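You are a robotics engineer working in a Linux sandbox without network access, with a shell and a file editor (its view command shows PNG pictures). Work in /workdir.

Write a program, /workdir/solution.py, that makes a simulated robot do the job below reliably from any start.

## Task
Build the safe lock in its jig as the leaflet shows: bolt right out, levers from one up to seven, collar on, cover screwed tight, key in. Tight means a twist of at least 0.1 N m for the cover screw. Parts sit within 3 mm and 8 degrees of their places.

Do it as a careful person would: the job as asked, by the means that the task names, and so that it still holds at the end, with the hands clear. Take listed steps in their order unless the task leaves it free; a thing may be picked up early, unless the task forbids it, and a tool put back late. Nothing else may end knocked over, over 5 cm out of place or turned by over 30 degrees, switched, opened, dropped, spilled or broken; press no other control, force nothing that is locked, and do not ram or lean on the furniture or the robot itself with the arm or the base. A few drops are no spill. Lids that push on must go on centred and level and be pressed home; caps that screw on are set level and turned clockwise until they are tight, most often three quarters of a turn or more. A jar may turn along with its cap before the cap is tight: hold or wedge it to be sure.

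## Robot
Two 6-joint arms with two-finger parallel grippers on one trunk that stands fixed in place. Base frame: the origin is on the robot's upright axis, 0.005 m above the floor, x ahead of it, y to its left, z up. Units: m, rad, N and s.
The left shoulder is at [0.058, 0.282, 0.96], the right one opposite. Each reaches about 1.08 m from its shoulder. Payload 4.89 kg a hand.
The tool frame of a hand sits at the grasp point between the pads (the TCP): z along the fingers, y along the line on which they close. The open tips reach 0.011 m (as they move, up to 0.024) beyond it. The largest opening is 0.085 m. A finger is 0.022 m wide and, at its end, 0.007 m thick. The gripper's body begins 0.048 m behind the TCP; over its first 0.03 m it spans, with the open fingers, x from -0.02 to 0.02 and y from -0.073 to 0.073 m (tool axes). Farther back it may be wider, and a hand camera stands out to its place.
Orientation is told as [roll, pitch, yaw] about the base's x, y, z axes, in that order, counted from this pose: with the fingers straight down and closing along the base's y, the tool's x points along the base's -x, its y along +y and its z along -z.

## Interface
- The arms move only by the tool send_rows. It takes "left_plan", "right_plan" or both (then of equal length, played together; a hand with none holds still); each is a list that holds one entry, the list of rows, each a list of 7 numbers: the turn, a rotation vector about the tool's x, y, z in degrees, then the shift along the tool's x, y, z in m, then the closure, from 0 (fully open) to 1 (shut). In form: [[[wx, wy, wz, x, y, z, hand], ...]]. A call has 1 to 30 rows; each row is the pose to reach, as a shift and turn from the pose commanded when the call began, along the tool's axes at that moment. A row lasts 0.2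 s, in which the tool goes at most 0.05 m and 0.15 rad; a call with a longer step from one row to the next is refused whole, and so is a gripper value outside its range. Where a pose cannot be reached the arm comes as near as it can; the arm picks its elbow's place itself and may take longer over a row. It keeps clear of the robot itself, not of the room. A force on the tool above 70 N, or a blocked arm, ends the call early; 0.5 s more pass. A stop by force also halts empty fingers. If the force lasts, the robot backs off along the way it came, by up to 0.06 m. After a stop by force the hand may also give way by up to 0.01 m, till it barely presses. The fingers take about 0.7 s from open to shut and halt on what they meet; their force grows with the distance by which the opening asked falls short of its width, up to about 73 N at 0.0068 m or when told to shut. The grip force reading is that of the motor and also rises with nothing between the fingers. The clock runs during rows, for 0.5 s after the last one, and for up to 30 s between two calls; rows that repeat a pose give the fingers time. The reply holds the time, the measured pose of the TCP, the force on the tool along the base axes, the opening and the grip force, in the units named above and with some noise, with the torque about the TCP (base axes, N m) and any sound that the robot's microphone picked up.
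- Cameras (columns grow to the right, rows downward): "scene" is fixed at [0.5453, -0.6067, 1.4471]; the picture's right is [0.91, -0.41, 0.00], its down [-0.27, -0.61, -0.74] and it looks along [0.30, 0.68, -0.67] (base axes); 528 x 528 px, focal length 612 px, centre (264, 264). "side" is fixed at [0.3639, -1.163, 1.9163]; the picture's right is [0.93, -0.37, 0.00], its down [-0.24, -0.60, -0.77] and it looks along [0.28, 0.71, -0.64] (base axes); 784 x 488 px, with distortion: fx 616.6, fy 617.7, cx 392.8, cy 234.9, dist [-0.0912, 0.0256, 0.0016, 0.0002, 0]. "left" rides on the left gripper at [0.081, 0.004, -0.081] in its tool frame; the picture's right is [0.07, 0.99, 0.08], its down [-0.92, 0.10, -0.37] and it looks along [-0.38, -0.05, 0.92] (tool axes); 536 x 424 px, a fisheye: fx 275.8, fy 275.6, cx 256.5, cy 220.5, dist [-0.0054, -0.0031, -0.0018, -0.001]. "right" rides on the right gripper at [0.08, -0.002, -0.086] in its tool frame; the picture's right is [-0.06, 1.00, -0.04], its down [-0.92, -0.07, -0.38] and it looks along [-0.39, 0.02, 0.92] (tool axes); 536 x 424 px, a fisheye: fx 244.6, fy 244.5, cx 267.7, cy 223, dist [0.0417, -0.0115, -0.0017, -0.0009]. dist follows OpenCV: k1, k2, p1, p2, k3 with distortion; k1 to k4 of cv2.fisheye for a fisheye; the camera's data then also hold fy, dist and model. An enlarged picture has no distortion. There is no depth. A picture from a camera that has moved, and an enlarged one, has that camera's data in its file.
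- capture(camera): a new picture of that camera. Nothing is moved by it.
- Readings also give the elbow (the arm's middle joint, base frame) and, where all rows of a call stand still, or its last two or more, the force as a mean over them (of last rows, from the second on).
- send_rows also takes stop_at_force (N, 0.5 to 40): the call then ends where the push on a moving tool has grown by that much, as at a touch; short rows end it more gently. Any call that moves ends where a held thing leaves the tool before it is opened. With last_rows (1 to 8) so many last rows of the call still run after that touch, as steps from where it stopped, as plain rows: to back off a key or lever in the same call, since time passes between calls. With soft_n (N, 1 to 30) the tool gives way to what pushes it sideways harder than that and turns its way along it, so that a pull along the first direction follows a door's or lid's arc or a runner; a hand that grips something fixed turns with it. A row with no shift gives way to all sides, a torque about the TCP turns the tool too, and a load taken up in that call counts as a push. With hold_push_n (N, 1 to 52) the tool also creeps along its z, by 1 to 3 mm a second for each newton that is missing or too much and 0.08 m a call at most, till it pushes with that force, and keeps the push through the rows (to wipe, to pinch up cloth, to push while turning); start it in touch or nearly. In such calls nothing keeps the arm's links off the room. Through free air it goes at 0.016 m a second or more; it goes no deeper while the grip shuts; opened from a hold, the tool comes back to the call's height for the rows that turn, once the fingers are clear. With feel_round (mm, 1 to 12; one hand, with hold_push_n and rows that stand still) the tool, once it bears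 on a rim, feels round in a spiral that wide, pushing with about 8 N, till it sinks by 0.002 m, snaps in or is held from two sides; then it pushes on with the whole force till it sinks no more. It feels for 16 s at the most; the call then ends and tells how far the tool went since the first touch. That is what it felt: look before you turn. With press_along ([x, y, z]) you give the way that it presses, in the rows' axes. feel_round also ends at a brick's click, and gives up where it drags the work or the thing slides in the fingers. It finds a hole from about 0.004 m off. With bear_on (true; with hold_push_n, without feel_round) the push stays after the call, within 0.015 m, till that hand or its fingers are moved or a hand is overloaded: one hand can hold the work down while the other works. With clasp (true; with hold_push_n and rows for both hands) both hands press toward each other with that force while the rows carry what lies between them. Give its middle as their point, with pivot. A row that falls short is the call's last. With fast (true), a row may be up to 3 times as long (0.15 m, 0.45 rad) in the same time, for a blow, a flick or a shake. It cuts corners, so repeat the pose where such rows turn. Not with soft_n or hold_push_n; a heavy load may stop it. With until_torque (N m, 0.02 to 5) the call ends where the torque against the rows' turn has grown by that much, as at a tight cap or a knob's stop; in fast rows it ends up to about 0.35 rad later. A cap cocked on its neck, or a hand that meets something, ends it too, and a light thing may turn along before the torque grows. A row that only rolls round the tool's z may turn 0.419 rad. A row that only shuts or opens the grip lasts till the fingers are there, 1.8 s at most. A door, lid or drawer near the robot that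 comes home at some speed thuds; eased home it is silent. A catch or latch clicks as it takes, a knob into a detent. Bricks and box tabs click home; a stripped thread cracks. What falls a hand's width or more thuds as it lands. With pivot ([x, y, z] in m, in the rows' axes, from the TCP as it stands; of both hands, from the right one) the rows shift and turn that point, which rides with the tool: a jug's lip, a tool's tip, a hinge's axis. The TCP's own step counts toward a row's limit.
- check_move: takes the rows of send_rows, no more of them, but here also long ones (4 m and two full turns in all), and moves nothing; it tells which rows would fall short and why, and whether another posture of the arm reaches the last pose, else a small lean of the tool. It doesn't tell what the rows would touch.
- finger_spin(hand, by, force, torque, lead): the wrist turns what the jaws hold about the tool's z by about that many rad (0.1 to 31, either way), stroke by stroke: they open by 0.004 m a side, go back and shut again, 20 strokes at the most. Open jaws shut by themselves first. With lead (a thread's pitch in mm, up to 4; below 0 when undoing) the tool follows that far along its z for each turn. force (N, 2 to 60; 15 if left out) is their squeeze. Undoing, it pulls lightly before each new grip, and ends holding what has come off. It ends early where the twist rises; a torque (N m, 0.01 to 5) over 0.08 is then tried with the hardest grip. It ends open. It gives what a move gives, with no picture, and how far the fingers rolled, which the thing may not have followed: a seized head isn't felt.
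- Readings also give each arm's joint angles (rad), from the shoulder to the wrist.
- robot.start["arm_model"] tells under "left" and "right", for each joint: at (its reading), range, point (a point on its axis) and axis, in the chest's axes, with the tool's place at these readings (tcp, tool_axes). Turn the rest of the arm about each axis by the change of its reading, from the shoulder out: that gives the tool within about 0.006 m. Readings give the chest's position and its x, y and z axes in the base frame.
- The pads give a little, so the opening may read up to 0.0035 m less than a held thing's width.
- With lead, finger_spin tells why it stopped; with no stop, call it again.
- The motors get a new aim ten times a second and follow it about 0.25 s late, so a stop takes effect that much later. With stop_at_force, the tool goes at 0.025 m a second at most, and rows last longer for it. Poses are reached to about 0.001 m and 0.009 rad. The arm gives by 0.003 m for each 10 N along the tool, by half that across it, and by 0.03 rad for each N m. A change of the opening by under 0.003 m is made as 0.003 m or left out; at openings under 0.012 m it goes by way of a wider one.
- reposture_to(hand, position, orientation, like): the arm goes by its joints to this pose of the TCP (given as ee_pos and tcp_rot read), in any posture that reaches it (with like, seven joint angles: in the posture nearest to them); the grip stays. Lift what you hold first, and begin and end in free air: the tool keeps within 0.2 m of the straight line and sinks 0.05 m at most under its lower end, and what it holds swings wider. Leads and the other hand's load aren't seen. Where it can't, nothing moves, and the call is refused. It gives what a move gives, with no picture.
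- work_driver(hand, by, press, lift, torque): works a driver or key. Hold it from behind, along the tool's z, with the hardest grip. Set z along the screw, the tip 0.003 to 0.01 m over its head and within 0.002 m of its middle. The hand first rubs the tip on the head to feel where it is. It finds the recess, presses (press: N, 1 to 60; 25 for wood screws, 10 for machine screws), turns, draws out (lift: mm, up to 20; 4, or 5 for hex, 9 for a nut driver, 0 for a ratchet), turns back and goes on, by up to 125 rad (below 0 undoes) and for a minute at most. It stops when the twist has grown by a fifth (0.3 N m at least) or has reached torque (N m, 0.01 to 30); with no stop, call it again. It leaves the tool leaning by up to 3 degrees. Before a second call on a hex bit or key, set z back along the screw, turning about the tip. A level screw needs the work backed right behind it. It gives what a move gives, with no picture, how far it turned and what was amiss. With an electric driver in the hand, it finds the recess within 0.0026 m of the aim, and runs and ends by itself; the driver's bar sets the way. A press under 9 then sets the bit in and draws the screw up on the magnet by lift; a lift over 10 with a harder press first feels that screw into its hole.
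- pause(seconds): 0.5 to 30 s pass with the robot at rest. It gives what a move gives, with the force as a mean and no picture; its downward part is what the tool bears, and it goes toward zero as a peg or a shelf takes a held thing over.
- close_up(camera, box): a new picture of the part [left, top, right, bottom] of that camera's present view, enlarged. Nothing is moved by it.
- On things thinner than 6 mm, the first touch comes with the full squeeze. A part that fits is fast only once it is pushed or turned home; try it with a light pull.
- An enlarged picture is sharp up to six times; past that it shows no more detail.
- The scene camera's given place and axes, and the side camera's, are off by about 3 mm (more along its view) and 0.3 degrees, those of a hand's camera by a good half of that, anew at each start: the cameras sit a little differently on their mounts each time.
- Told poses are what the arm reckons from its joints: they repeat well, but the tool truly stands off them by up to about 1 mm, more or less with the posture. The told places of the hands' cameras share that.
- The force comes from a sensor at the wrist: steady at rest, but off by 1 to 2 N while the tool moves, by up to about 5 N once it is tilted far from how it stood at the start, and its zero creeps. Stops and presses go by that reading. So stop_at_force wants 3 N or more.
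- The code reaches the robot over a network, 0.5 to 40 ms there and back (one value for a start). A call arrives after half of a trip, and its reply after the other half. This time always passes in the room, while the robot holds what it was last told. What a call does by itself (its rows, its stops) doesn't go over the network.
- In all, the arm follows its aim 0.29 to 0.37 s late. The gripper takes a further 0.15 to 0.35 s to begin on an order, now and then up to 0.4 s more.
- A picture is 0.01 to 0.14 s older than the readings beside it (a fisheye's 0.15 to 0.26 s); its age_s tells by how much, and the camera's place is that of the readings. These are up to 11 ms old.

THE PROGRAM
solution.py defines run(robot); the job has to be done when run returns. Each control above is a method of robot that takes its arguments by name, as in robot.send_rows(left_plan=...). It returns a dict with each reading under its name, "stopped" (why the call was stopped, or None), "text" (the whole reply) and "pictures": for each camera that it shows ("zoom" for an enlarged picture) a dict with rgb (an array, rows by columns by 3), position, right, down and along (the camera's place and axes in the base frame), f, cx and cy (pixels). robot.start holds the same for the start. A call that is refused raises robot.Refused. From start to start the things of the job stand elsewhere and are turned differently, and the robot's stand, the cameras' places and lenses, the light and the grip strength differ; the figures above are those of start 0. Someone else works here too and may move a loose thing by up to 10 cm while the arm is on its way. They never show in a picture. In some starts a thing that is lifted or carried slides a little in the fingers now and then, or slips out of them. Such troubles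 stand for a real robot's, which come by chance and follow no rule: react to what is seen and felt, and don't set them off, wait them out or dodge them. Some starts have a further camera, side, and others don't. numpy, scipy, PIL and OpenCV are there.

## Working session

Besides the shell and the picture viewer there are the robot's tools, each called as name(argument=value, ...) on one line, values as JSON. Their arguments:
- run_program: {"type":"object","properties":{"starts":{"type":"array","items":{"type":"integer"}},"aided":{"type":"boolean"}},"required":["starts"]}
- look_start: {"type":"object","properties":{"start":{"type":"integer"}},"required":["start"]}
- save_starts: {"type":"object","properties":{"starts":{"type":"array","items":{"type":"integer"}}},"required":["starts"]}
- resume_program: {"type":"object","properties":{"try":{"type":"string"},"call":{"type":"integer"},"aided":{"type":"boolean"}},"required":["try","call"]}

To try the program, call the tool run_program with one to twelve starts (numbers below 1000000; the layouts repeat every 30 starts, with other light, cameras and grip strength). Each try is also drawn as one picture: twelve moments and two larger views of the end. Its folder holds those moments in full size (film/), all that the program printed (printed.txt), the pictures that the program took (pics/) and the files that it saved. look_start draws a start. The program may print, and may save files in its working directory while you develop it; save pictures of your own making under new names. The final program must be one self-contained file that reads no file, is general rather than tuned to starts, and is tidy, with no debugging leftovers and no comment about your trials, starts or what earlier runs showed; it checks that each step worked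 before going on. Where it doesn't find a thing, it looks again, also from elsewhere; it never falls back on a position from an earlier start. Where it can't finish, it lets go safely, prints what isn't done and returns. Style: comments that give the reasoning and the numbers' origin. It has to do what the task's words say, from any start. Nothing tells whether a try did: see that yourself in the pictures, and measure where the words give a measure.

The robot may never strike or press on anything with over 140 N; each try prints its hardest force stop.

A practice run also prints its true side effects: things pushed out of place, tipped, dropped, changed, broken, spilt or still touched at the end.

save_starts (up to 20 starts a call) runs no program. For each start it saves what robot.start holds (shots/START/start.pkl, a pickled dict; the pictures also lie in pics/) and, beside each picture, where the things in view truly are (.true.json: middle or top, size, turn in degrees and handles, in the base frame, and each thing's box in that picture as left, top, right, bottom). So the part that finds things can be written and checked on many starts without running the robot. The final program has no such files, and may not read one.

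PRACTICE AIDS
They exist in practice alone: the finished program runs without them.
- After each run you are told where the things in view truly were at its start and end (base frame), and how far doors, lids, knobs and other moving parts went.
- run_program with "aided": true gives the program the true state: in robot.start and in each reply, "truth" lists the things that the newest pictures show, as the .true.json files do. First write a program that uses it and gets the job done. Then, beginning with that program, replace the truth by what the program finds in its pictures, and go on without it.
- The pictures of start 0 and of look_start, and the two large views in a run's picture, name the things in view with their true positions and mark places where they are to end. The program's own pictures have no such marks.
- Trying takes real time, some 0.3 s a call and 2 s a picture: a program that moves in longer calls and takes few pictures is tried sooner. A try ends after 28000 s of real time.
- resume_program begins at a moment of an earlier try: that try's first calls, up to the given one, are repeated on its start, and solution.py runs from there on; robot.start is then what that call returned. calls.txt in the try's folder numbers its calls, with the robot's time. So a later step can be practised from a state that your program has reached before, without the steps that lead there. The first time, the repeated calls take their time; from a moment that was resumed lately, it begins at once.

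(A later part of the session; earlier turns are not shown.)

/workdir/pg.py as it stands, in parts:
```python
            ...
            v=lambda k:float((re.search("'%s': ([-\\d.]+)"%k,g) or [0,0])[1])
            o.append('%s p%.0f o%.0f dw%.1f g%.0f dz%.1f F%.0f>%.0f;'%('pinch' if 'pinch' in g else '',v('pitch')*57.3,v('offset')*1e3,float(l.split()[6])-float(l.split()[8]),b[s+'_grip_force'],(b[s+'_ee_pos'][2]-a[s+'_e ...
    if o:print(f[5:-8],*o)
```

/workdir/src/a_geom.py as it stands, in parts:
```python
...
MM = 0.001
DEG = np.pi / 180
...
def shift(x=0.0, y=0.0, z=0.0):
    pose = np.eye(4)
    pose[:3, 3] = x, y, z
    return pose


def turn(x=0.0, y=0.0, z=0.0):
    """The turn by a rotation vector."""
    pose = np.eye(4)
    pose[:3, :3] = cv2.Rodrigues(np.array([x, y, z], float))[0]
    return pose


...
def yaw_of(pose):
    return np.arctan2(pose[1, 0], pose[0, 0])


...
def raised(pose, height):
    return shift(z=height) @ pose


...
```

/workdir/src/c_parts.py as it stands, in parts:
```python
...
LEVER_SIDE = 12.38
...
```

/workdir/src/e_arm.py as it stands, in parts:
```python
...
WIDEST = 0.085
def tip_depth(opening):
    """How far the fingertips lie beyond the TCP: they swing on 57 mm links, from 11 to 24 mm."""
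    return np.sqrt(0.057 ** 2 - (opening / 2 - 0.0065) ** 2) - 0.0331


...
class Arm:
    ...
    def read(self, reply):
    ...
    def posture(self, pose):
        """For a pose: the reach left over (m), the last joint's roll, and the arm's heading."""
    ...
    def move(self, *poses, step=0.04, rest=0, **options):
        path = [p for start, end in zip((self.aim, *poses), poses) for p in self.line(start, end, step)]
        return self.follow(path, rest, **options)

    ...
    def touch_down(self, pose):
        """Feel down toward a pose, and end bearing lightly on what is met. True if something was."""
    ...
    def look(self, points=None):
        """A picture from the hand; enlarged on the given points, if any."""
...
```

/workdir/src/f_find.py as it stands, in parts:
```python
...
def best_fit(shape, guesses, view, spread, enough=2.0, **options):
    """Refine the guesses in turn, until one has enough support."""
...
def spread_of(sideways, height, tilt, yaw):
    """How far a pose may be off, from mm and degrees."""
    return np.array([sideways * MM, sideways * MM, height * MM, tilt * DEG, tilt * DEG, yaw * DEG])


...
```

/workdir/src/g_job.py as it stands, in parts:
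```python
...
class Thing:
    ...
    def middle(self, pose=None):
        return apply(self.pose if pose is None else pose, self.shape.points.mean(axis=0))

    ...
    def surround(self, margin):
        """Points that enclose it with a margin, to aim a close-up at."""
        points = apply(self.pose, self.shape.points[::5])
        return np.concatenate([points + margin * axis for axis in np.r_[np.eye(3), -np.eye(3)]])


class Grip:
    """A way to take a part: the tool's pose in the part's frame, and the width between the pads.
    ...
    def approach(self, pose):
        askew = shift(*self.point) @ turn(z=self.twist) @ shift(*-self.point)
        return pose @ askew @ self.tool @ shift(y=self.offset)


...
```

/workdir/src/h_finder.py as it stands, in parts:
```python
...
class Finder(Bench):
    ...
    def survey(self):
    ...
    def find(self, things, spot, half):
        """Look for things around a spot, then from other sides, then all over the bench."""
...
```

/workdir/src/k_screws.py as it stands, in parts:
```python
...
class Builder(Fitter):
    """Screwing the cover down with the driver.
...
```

View /workdir/v/f.png

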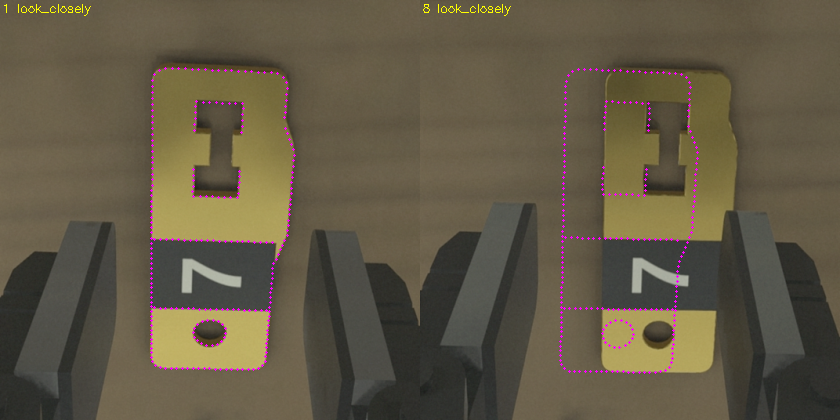

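```bash
cd /workdir && cat > src/x_flat.py <<'EOF'

def _build(self):
    self.survey();part=self.levers[6];arm=self.arm;g=np.random.default_rng(0);T={}
    trials=[(s,p,m) for s in('y30','y4','end') for p in(0,8) for m in('one','two','ramp')]*3;g.shuffle(trials);u=self.unit
    for s,p,m in trials:
      for _ in range(3):
        if not part.known:self.find([part],part.middle(),.1)
        pt,w,y0={'y30':((33,-part.belly/2,1.2),2*LEVER_SIDE+part.belly,0),'y4':((4,0,1.2),2*LEVER_SIDE,0),'end':((24.9,0,1.2),69.3,90)}[s]
        grip=min((Grip(np.array(pt)*u,(y0+y)*DEG,w*u,3*MM,p*DEG) for y in(0,180)),key=lambda x:abs(arm.posture(x.approach(part.pose))[1]))
        arm.opening=grip.opening;arm.move(raised(grip.approach(part.pose),.02),rest=2)
        v=arm.look(part.surround(.015));pose,sup=best_fit(part.shape,[part.pose@shift(a*MM,b*MM) for a in(0,4,-4) for b in(0,4,-4,8,-8)],v,spread_of(2,.2,.2,4),.8)
        part.known=sup>.7
        if not part.known:continue
        part.pose=shift(*pose[:2,3],self.top)@turn(z=yaw_of(pose))
        tool=grip.approach(part.pose);arm.move(raised(tool,.003),step=.01);arm.touch_down(raised(tool,-.006))
        rise = tip_depth(grip.width) - tip_depth(grip.opening) - MM
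        if rise>0:arm.move(raised(arm.aim,rise))
        st=None
        if m=='two':st=arm.grip(grip.width+.8*MM)
        if m=='ramp':
            arm.read(self.robot.send_rows(left_plan=[[[0]*6+[float(1-o/WIDEST)] for o in np.linspace(grip.opening,grip.width-2.4*MM,15)]]));st=arm.reply['stopped']
        st=arm.grip(grip.width-2.4*MM) or st;f=arm.reply[arm.side+'_grip_force'];arm.move(raised(arm.aim,.006),rest=1);ok=arm.reply[arm.side+'_grip_force']>6
        T.setdefault((s,p,m),[]).append('%s%.0f%s'%('+' if ok else '-',f,'!' if st and 'limit' in st else ''))
        arm.move(raised(arm.aim,-.003));arm.grip(grip.opening);break
    print('; '.join('%s p%d %s '%k+' '.join(T[k]) for k in sorted(T)))
    raise RuntimeError('end')
Builder.build=_build
EOF
python3 resume.py 029_start14 403 src/x_flat.py
```

```text
call 403
```

resume_program(try="029_start14", call=403, aided=true)

```text
start 14: the program ran to its end; ended at 1699 s after 617 calls; force stops 0; side effects: none; picture: runs/031_start14/film.png
truly, at the start (base frame, m): red marked lever middle [0.905, 0.23, 0.757], turned 84.0 degrees; white marked lever middle [0.853, 0.24, 0.757], turned -91.0 degrees; green marked lever middle [0.728, 0.158, 0.757], turned -91.0 degrees; yellow marked lever middle [0.739, 0.264, 0.757], turned -97.0 degrees; blue marked lever middle [0.84, 0.14, 0.757], turned -99.0 degrees; orange marked lever middle [0.794, 0.258, 0.757], turned -97.0 degrees; black marked lever middle [0.782, 0.185, 0.757], turned 92.0 degrees; lever collar middle [0.896, 0.145, 0.758], turned -97.0 degrees; lock bolt middle [0.676, -0.282, 0.749], turned 153.0 degrees; lock cover middle [0.67, -0.133, 0.745], turned 98.0 degrees; safe key middle [0.878, -0.223, 0.786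], turned -97.0 degrees; cover screw middle [0.869, -0.265, 0.765], turned -97.0 degrees; cover screw middle [0.865, -0.307, 0.765], turned -97.0 degrees
truly, at the end (base frame, m): red marked lever middle [0.827, -0.034, 0.757], turned -96.0 degrees; white marked lever middle [0.825, -0.034, 0.759], turned -97.0 degrees; green marked lever middle [0.828, -0.034, 0.761], turned -97.0 degrees; yellow marked lever middle [0.827, -0.034, 0.764], turned -96.0 degrees; blue marked lever middle [0.828, -0.034, 0.766], turned -97.0 degrees; orange marked lever middle [0.826, -0.034, 0.768], turned -96.0 degrees; black marked lever middle [0.696, 0.086, 0.739], turned -156.0 degrees; lever collar middle [0.896, 0.145, 0.758], turned -97.0 degrees; lock bolt middle [0.825, -0.059, 0.764], turned -97.0 degrees; lock cover middle [0.67, -0.133, 0.745], turned 98.0 degrees; safe key middle [0.878, -0.223, 0.786], turned -97.0 degrees; cover screw middle [0.869, -0.265, 0.765], turned -97.0 degrees; cover screw middle [0.865, -0.307, 0.765], turned -97.0 degrees; stubby screwdriver middle [0.837, -0.407, 0.753], turned 45.0 degrees; leaflet middle [1.112, -0.069, 0.875], turned -81.0 degrees
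end p0 one -4 -5 -4; end p0 ramp -1 -6 -6; end p0 two -6 -5 -5; end p8 one +19 -3 -1; end p8 ramp +17 -0 -3; end p8 two +20 +18 -2; y30 p0 one -0 -25 -0; y30 p0 ramp -1 +18 -0; y30 p0 two -0 +22 -16; y30 p8 one +18 +17 +18; y30 p8 ramp +20 +18 +13; y30 p8 two +19 +18 +19; y4 p0 one -0 -3 -3; y4 p0 ramp -3 -3 -3; y4 p0 two -4 -4 -2; y4 p8 one +22 +24 -4; y4 p8 ramp +23 +20 -4; y4 p8 two +24 -27 -4
RuntimeError('end')
```

```bash
cd /workdir && ls && wc -l src/*.py && cat build.sh stress.sh
```

```text
D0.pkl
D1.pkl
__pycache__
a1.py
a2.py
a3.py
build.sh
c0.py
calls.py
cases
cc.py
d1.py
d2.py
d3.py
d4.py
dev.py
drv.py
e1.py
ed.py
ev.py
fits.py
k1.py
k2.py
k3.py
l1.py
m1.py
m2.py
m3.py
m4.py
m5.py
m6.py
m7.py
meas.py
mont.py
old
p0.pkl
p1.pkl
pg.py
pics
replay.py
resume.py
runs
s1.py
seats.py
shots
sl.sh
solution.py
src
st.py
start0
stress.sh
sv.py
t1.py
t2.py
t3.py
truth.py
v
    90 src/a_geom.py
   115 src/b_model.py
   160 src/c_parts.py
   169 src/d_view.py
   191 src/e_arm.py
   108 src/f_find.py
   319 src/g_job.py
   190 src/h_finder.py
   409 src/i_fitter.py
    70 src/k_screws.py
    41 src/m_run.py
    34 src/x1.py
    22 src/x2.py
     8 src/x3.py
    46 src/x_base.py
    42 src/x_drop.py
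    28 src/x_drv.py
    28 src/x_drv2.py
    33 src/x_drv3.py
    27 src/x_flat.py
    88 src/z_dev.py
  2218 total
#!/bin/bash
cd /workdir; cat src/[a-w]_*.py src/z_dev.py > solution.py; python3 -m py_compile solution.py
#!/bin/bash
# ./stress.sh "p=.5,stop_after='collar'"
cd /workdir; (cat src/[a-w]_*.py src/x_drop.py; echo "_DROP.update($1)"; cat src/z_dev.py) > solution.py; python3 -m py_compile solution.py
```

```bash
cd /workdir && cat src/a_geom.py src/b_model.py src/c_parts.py
```

```text
import contextlib
import functools
import itertools
import operator

import cv2
import numpy as np
from scipy.optimize import least_squares, linear_sum_assignment
from scipy.spatial.transform import Rotation

MM = 0.001
DEG = np.pi / 180
inv = np.linalg.inv
norm = np.linalg.norm
first_of = operator.itemgetter(0)


class Trouble(Exception):
    """A step cannot be finished."""


class Slipped(Exception):
    """A part has left the fingers."""


# ---------------------------------------------------------------- poses (4 x 4 matrices)

def shift(x=0.0, y=0.0, z=0.0):
    pose = np.eye(4)
    pose[:3, 3] = x, y, z
    return pose


def turn(x=0.0, y=0.0, z=0.0):
    """The turn by a rotation vector."""
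    pose = np.eye(4)
    pose[:3, :3] = cv2.Rodrigues(np.array([x, y, z], float))[0]
    return pose


def nudge(six):
    """The pose made of a shift (first three numbers) and a rotation vector."""
    return shift(*six[:3]) @ turn(*six[3:6])


def apply(pose, points):
    return np.asarray(points, float) @ pose[:3, :3].T + pose[:3, 3]


def place_of(pose):
    return pose[:3, 3]


def rotvec_of(pose):
    return Rotation.from_matrix(pose[:3, :3]).as_rotvec()


def yaw_of(pose):
    return np.arctan2(pose[1, 0], pose[0, 0])


def tilt_of(pose):
    return np.arccos(np.clip(pose[2, 2], -1, 1))


def raised(pose, height):
    return shift(z=height) @ pose


def apart(a, b):
    """Distance and angle between two poses."""
    return norm(place_of(a) - place_of(b)), norm(rotvec_of(inv(a) @ b))


def direction(vector):
    return vector / max(norm(vector), 1e-9)


def axes_of(y, z):
    """The turn whose y axis is y, and whose z axis is as near to z as it can be."""
    pose = np.eye(4)
    x = direction(np.cross(y, z))
    pose[:3, :3] = np.column_stack([x, direction(y), np.cross(x, direction(y))])
    return pose


def wrap(angle):
    return (angle + np.pi) % (2 * np.pi) - np.pi


# ---------------------------------------------------------------- shapes

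def circle(x, y, diameter):
    angles = np.linspace(0, 2 * np.pi, 32, endpoint=False)
    return np.c_[x + diameter / 2 * np.cos(angles), y + diameter / 2 * np.sin(angles)]


def oblong(x0, x1, y0, y1, radius=0.0):
    """A rectangle, anticlockwise, with corners rounded by radius."""
    if not radius:
        return np.array([(x1, y1), (x0, y1), (x0, y0), (x1, y0)], float)
    centres = oblong(x0 + radius, x1 - radius, y0 + radius, y1 - radius)
    return np.array([centre + radius * np.array([np.cos(a), np.sin(a)])
                     for k, centre in enumerate(centres)
                     for a in (k + np.linspace(0, 1, 5)) * np.pi / 2])


class Shape:
    """A thing as convex prisms, and points on the edges that a camera can see of it.

    It is described in mm, and kept in m and multiplied by this start's scale.
    """

    def __init__(self, scale=1.0, spacing=1.5, exactness=0.12):
        self.unit = scale * MM
        self.spacing = spacing
        self.exactness = exactness * MM
        self.solids = []
        self.points = np.zeros((0, 3))
        self.tangents = np.zeros((0, 3))
        # The two faces beside each point of a round wall: it is an edge only where it is the
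        # outline, i.e. where one face is seen and the other not. Zero for a sharp edge.
        self.faces = np.zeros((0, 2, 3))
        # The side from which each point counts, and that of the lines drawn next. Zero for any side.
        self.sides = np.zeros((0, 3))
        self.side = (0, 0, 0)

    def line(self, corners, faces=None, frame=np.eye(3)):
        corners = np.asarray(corners, float) @ frame.T
        steps = np.diff(corners, axis=0)
        lengths = norm(steps, axis=1)
        ends = np.cumsum(lengths)
        count = max(2, int(round(ends[-1] / self.spacing)))
        along = (np.arange(count) + 0.5) * ends[-1] / count
        piece = np.searchsorted(ends, along)
        tangents = steps[piece] / lengths[piece, None]
        points = corners[piece + 1] - tangents * (ends[piece] - along)[:, None]
        faces = np.zeros((2, 3)) if faces is None else faces @ frame.T
        self.points = np.r_[self.points, points * self.unit]
        self.tangents = np.r_[self.tangents, tangents]
        self.faces = np.r_[self.faces, np.tile(faces, (count, 1, 1))]
        self.sides = np.r_[self.sides, np.tile(self.side, (count, 1))]
        return self

    def loop(self, outline, z, frame=np.eye(3)):
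        closed = np.r_[outline, outline[:1]]
        return self.line(np.c_[closed, np.full(len(closed), z)], frame=frame)

    def prism(self, outline, z0, z1, edges="top side foot", frame=np.eye(3)):
        outline = np.asarray(outline, float)
        steps = np.roll(outline, -1, axis=0) - outline
        normals = np.c_[steps[:, 1], -steps[:, 0], np.zeros(len(steps))]
        normals /= norm(normals, axis=1)[:, None]
        offsets = np.r_[np.sum(normals[:, :2] * outline, axis=1), z1, -z0]
        self.solids.append((np.r_[normals, [(0, 0, 1), (0, 0, -1)]] @ frame.T, offsets * self.unit))
        if "top" in edges:
            self.loop(outline, z1, frame)
        if "foot" in edges:
            self.loop(outline, z0, frame)
        if "side" in edges:
            for k, (x, y) in enumerate(outline):
                faces = normals[[k - 1, k]]
                self.line([(x, y, z0), (x, y, z1)], faces if faces[0] @ faces[1] > 0.8 else None, frame)
        return self

    def cone(self, z0, outline0, z1, outline1):
        """A smooth piece that joins two round outlines of like shape."""
        starts, ends = (np.c_[outline, np.full(len(outline), z)] for outline, z in ((outline0, z0), (outline1, z1)))
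        normals = np.cross(np.roll(starts, -1, axis=0) - starts, ends - starts)
        normals /= norm(normals, axis=1)[:, None]
        offsets = np.r_[np.sum(normals * starts, axis=1), z1, -z0]
        self.solids.append((np.r_[normals, [(0, 0, 1), (0, 0, -1)]], offsets * self.unit))
        for k, corners in enumerate(zip(starts, ends)):
            self.line(corners, normals[[k - 1, k]])
        return self

    @property
    def radius(self):
        return norm(self.points - self.points.mean(axis=0), axis=1).max()

    def hides(self, points, eye, margin):
        """Which points have the shape, grown by margin, between them and the eye."""
        hidden = np.zeros(len(points), bool)
        for normals, offsets in self.solids:
            rate = (eye - points) @ normals.T
            rate[np.abs(rate) < 1e-12] = 1e-12
            crossing = (offsets + margin - points @ normals.T) / rate
            enters = np.where(rate < 0, crossing, 0).max(axis=1, initial=0)
            leaves = np.where(rate > 0, crossing, 1).min(axis=1, initial=1)
            hidden |= enters < leaves
        return hidden

    def distance(self, points):
        """About how far each point is outside the shape (below 0: inside)."""
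        return np.min([(points @ normals.T - offsets).max(axis=1) for normals, offsets in self.solids], axis=0)

    def edges_from(self, eye):
        """The edge points, and their tangents, that the shape shows to an eye."""
        facing = np.einsum("nij,nj->ni", self.faces, eye - self.points)
        shown = np.sum(self.sides * (eye - self.points), axis=1) >= 0
        chosen = np.flatnonzero(shown & (facing[:, 0] * facing[:, 1] <= 0))
        chosen = chosen[~self.hides(self.points[chosen], eye, -0.05 * MM)]
        return self.points[chosen], self.tangents[chosen]


# ---------------------------------------------------------------- the kit
# Sizes are in mm, measured in close-ups, for a case 120 mm long. The whole kit is some percent
# larger or smaller at each start, which the survey of the jig measures. The case's frame lies
# midway between its screw bosses at the height of the rim; the bolt shoots along its +x.

BENCH_Z = -40.9
PLATE_Z = -28.9
FLOOR_Z = -25.1
POST = (-34.6, 7.25)
POST_TOP = 5.9
DOWEL = (48.15, -29.35)
SCREW_HOLES = ((-48.15, -29.35), (48.15, 29.35))
KEYHOLE = (0.0, -19.8)
DOTS = [(20.22 * k, -70.75) for k in range(-3, 4)]  # the jig's legend: marks 1 to 7
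TAIL = 2.4  # thickness of the bolt's tail
LEVER = 2.35
LEVER_SIDE = 12.38
COLLAR = 4.2
COVER = 2.7
ESCUTCHEON = 14.1
SCREW = 17.4
HEAD = 4.1
TRAY = 8.1
RAIL = 17.8
BLOCK = 25.0
SOCKETS = ((-47.8, 2.6), (-4.8, 0.0), (38.9, 0.0))  # in the block, for the key and the screws
# The screwdriver's cross-sections: distance from the tip, height and width.
DRIVER = ((0, 1.2, 1.2), (3.4, 5.9, 5.9), (15.8, 5.9, 5.9), (42, 23, 23), (44.7, 27.4, 27.6),
          (53.3, 24.4, 25.7), (62.5, 30.2, 33.1), (84.4, 31.7, 34.7), (91.2, 19.5, 21.3))

ABOVE, BELOW, ANY_SIDE = (0, 0, 1), (0, 0, -1), (0, 0, 0)
ACROSS_X = np.array([[0, 0, 1], [1, 0, 0], [0, 1, 0]], float)  # an outline in (y, z), drawn out along x
ACROSS_Y = np.array([[0, 1, 0], [0, 0, 1], [1, 0, 0]], float)  # an outline in (z, x), drawn out along y


def jig_shape(scale):
    shape = Shape(scale, 1.8).prism(oblong(-91.5, 101, -82.2, 62, 2), BENCH_Z, PLATE_Z - 1, "top")
    for x, y in DOTS:
        shape.loop(circle(x, y, 15.2), PLATE_Z)
    shape.prism(oblong(-60, 60, -40.9, 39.85), PLATE_Z, FLOOR_Z, "")
    for wall in ((-60, 60, -40.9, -37.5), (-60, 60, 36.6, 39.85), (-60, -56.65, -37.5, 36.6),
                 (56.65, 60, -37.5, -6.95), (56.65, 60, 21.65, 36.6)):
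        shape.prism(oblong(*wall), PLATE_Z, -0.6, "top")  # the rim's bevel puts its edges lower
    for x, y in SCREW_HOLES:
        shape.prism(circle(x, y, 12.65), FLOOR_Z, 0, "top").loop(circle(x, y, 5.45), 0)
    shape.prism(circle(*DOWEL, 11.5), FLOOR_Z, 0, "")
    for x, y in (POST, DOWEL):
        shape.prism(circle(x, y, 5.3), FLOOR_Z, 3.5, "").loop(circle(x, y, 3.15), POST_TOP - 0.1)
    return shape


def tray_shape():
    """Its frame lies under the collar's peg. Seven rails carry the levers."""
    shape = Shape(spacing=2.0).prism(oblong(-135, 55, -203, 35), 0, TRAY, "")
    for x, y in list(itertools.product((0, -99.5), -55.7 * np.arange(4)))[1:]:
        shape.prism(oblong(x - 26, x + 26, y - 7.5, y + 7.5), TRAY, RAIL, "top")
    return shape.prism(circle(0, 0, 9), TRAY, RAIL, "top")


def block_shape(scale):
    return Shape(scale, 2.5).prism(oblong(-71.8, 71.8, -26, 26), 0, BLOCK)


def bolt_shape(scale):
    """Its frame lies at the far end of its slot, where the post stands when the bolt is right out."""
    shape = Shape(scale).prism(oblong(-13.6, 112, -13.5, 13.5, 2), 0, TAIL, "")
    shape.prism(oblong(69.9, 114.2, -13.35, 13.35), 0, 18.7)
    shape.prism(oblong(48.3, 51.7, -1.7, 1.7), TAIL, 23.6, "top side")
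    for z, shape.side in ((TAIL, ANY_SIDE), (0, BELOW)):
        shape.spacing = 1.5
        shape.line([(70, 13.5, z), (-13.6, 13.5, z), (-13.6, -13.5, z), (70, -13.5, z)])
        shape.spacing = 0.8
        shape.loop(oblong(-3.4, 16.8, -3.4, 3.4, 3.39), z)
    return shape


def lever_shape(scale, belly=None):
    """Its frame lies in its pivot hole. The belly, which the key lifts, differs from lever to lever."""
    outline = oblong(-9.75, 59.5, -LEVER_SIDE, LEVER_SIDE, 2.8)
    shape = Shape(scale, 1.2).prism(outline, 0, LEVER, "")
    rim = np.r_[[(50, -LEVER_SIDE)], np.roll(outline, 5, axis=0), [(17, -LEVER_SIDE)]]
    if belly is not None:
        low = -LEVER_SIDE - belly
        bulge = np.array([(17.5, -LEVER_SIDE), (25, low), (43.5, low), (49, -LEVER_SIDE)])
        shape.prism(bulge, 0, LEVER, "")
        rim = np.r_[rim, bulge]
    for z, shape.side in ((LEVER, ABOVE), (0, BELOW)):
        shape.line(np.c_[rim, np.full(len(rim), z)]).loop(circle(0, 0, 6.85), z)
        for x in (6.2, 23.05):  # the borders of the coloured mark
            shape.line([(x, -LEVER_SIDE, z), (x, LEVER_SIDE, z)])
        for mouth, end in ((39.6, 33.15), (46.65, 53.1)):  # the gate's two pockets
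            shape.line([(mouth, 4.45, z), (end, 4.45, z), (end, -4.45, z), (mouth, -4.45, z)])
    return shape


def collar_shape(scale):
    return Shape(scale, 0.5).prism(circle(0, 0, 15.4), 0, COLLAR).loop(circle(0, 0, 6.57), COLLAR)


def cover_shape(scale):
    outline = oblong(-60, 60, -40.8, 39.85, 2.5)
    shape = Shape(scale, 1.8).prism(outline, 0, COVER - 0.3, "")
    shape.prism(oblong(-10.35, 10.35, -38.8, 16.9, 4), COVER, ESCUTCHEON - 0.6, "top foot")
    shape.spacing = 1.0
    shape.loop(np.r_[np.roll(circle(*KEYHOLE, 8), 4, axis=0)[:25], [(-2.8, -33.8), (2.8, -33.8)]], ESCUTCHEON - 0.3)
    for z, shape.side in ((COVER - 0.25, ABOVE), (0, BELOW)):
        shape.spacing = 1.8
        shape.loop(outline, z)
        shape.spacing = 1.0
        for x, y in (POST, DOWEL, *SCREW_HOLES):
            shape.loop(circle(x, y, 7.3), z)
    return shape


def screw_shape(scale):
    """Its frame lies at its tip."""
    shape = Shape(scale, 0.4).prism(circle(0, 0, 5.2), 1.0, SCREW - HEAD, "side foot")
    shape.prism(circle(0, 0, 10.3), SCREW - HEAD, SCREW - 1.25)
    return shape.prism(circle(0, 0, 8.37), SCREW - 1.25, SCREW, "top")


def key_shape(scale):
    """Its frame lies at its tip; the bit points along -y."""
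    shape = Shape(scale, 0.8, 0.2).prism(circle(0, 0, 6.75), 0.8, 62.5)
    shape.prism(oblong(-1.5, 1.5, -11, -3), 1.4, 20.5)
    shape.prism(circle(0, 73, 28.9), -1.9, 1.9, "top foot", ACROSS_X)
    for face in (-1.9, 1.9):
        shape.loop(circle(0, 76.2, 10.4), face, ACROSS_X)
    return shape


def driver_shape(scale):
    """The stubby screwdriver. Its frame lies at its tip; its handle is oval, and lies with x up or down."""
    tip, flutes, black, *handle = [(z, circle(0, 0, 1) * size) for z, *size in DRIVER]
    shape = Shape(scale, 0.8, 0.25).cone(*tip, *flutes).cone(*flutes, *black).loop(black[1], black[0])
    shape.prism(black[1], black[0], handle[0][0], "")  # the bright shank mirrors the room: its outline misleads
    shape.spacing = 1.5
    for front, rear in zip(handle, handle[1:]):
        shape.cone(*front, *rear)
    for z, outline in (handle[1], handle[2], handle[4]):  # its guard, and the borders of its dark band
        shape.loop(outline, z)
    return shape


@functools.lru_cache(maxsize=256)
def hand_shape(opening, margin=0.0):
    """The gripper in its tool frame, grown by margin (mm)."""
    inner, tip = opening / MM / 2, tip_depth(opening) / MM + margin
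    shape = Shape()
    for side in (-1, 1):
        shape.spacing = 3.0
        pad = sorted((side * (inner - 0.3 * margin), side * (inner + 7 + margin)))
        shape.prism(oblong(tip - 39, tip, -11 - margin, 11 + margin, 4), *pad, "top foot", ACROSS_Y)
        backing = sorted((side * (inner + 7), side * (inner + 13.5 + margin)))
        shape.prism(oblong(-7.5 - margin, 7.5 + margin, *backing), tip - 40, tip - 5.5, "top side")
        shape.spacing = 15.0
        links = np.array([(inner + 1, tip - 35), (6, -75), (70, -75), (inner + 30, tip - 43), (inner + 15, tip - 35)])
        shape.prism((links * (side, 1))[::side], -16 - 2 * margin, 16 + 2 * margin, "top foot", ACROSS_X)
    shape.prism(oblong(-20, 20, -30, 30), -80, -48, "").prism(oblong(-58, 40, -43, 43), -200, -76, "top foot")
    return shape.prism(oblong(60, 100, -22, 22), -120, -100, "top")  # the camera, behind its lens
```

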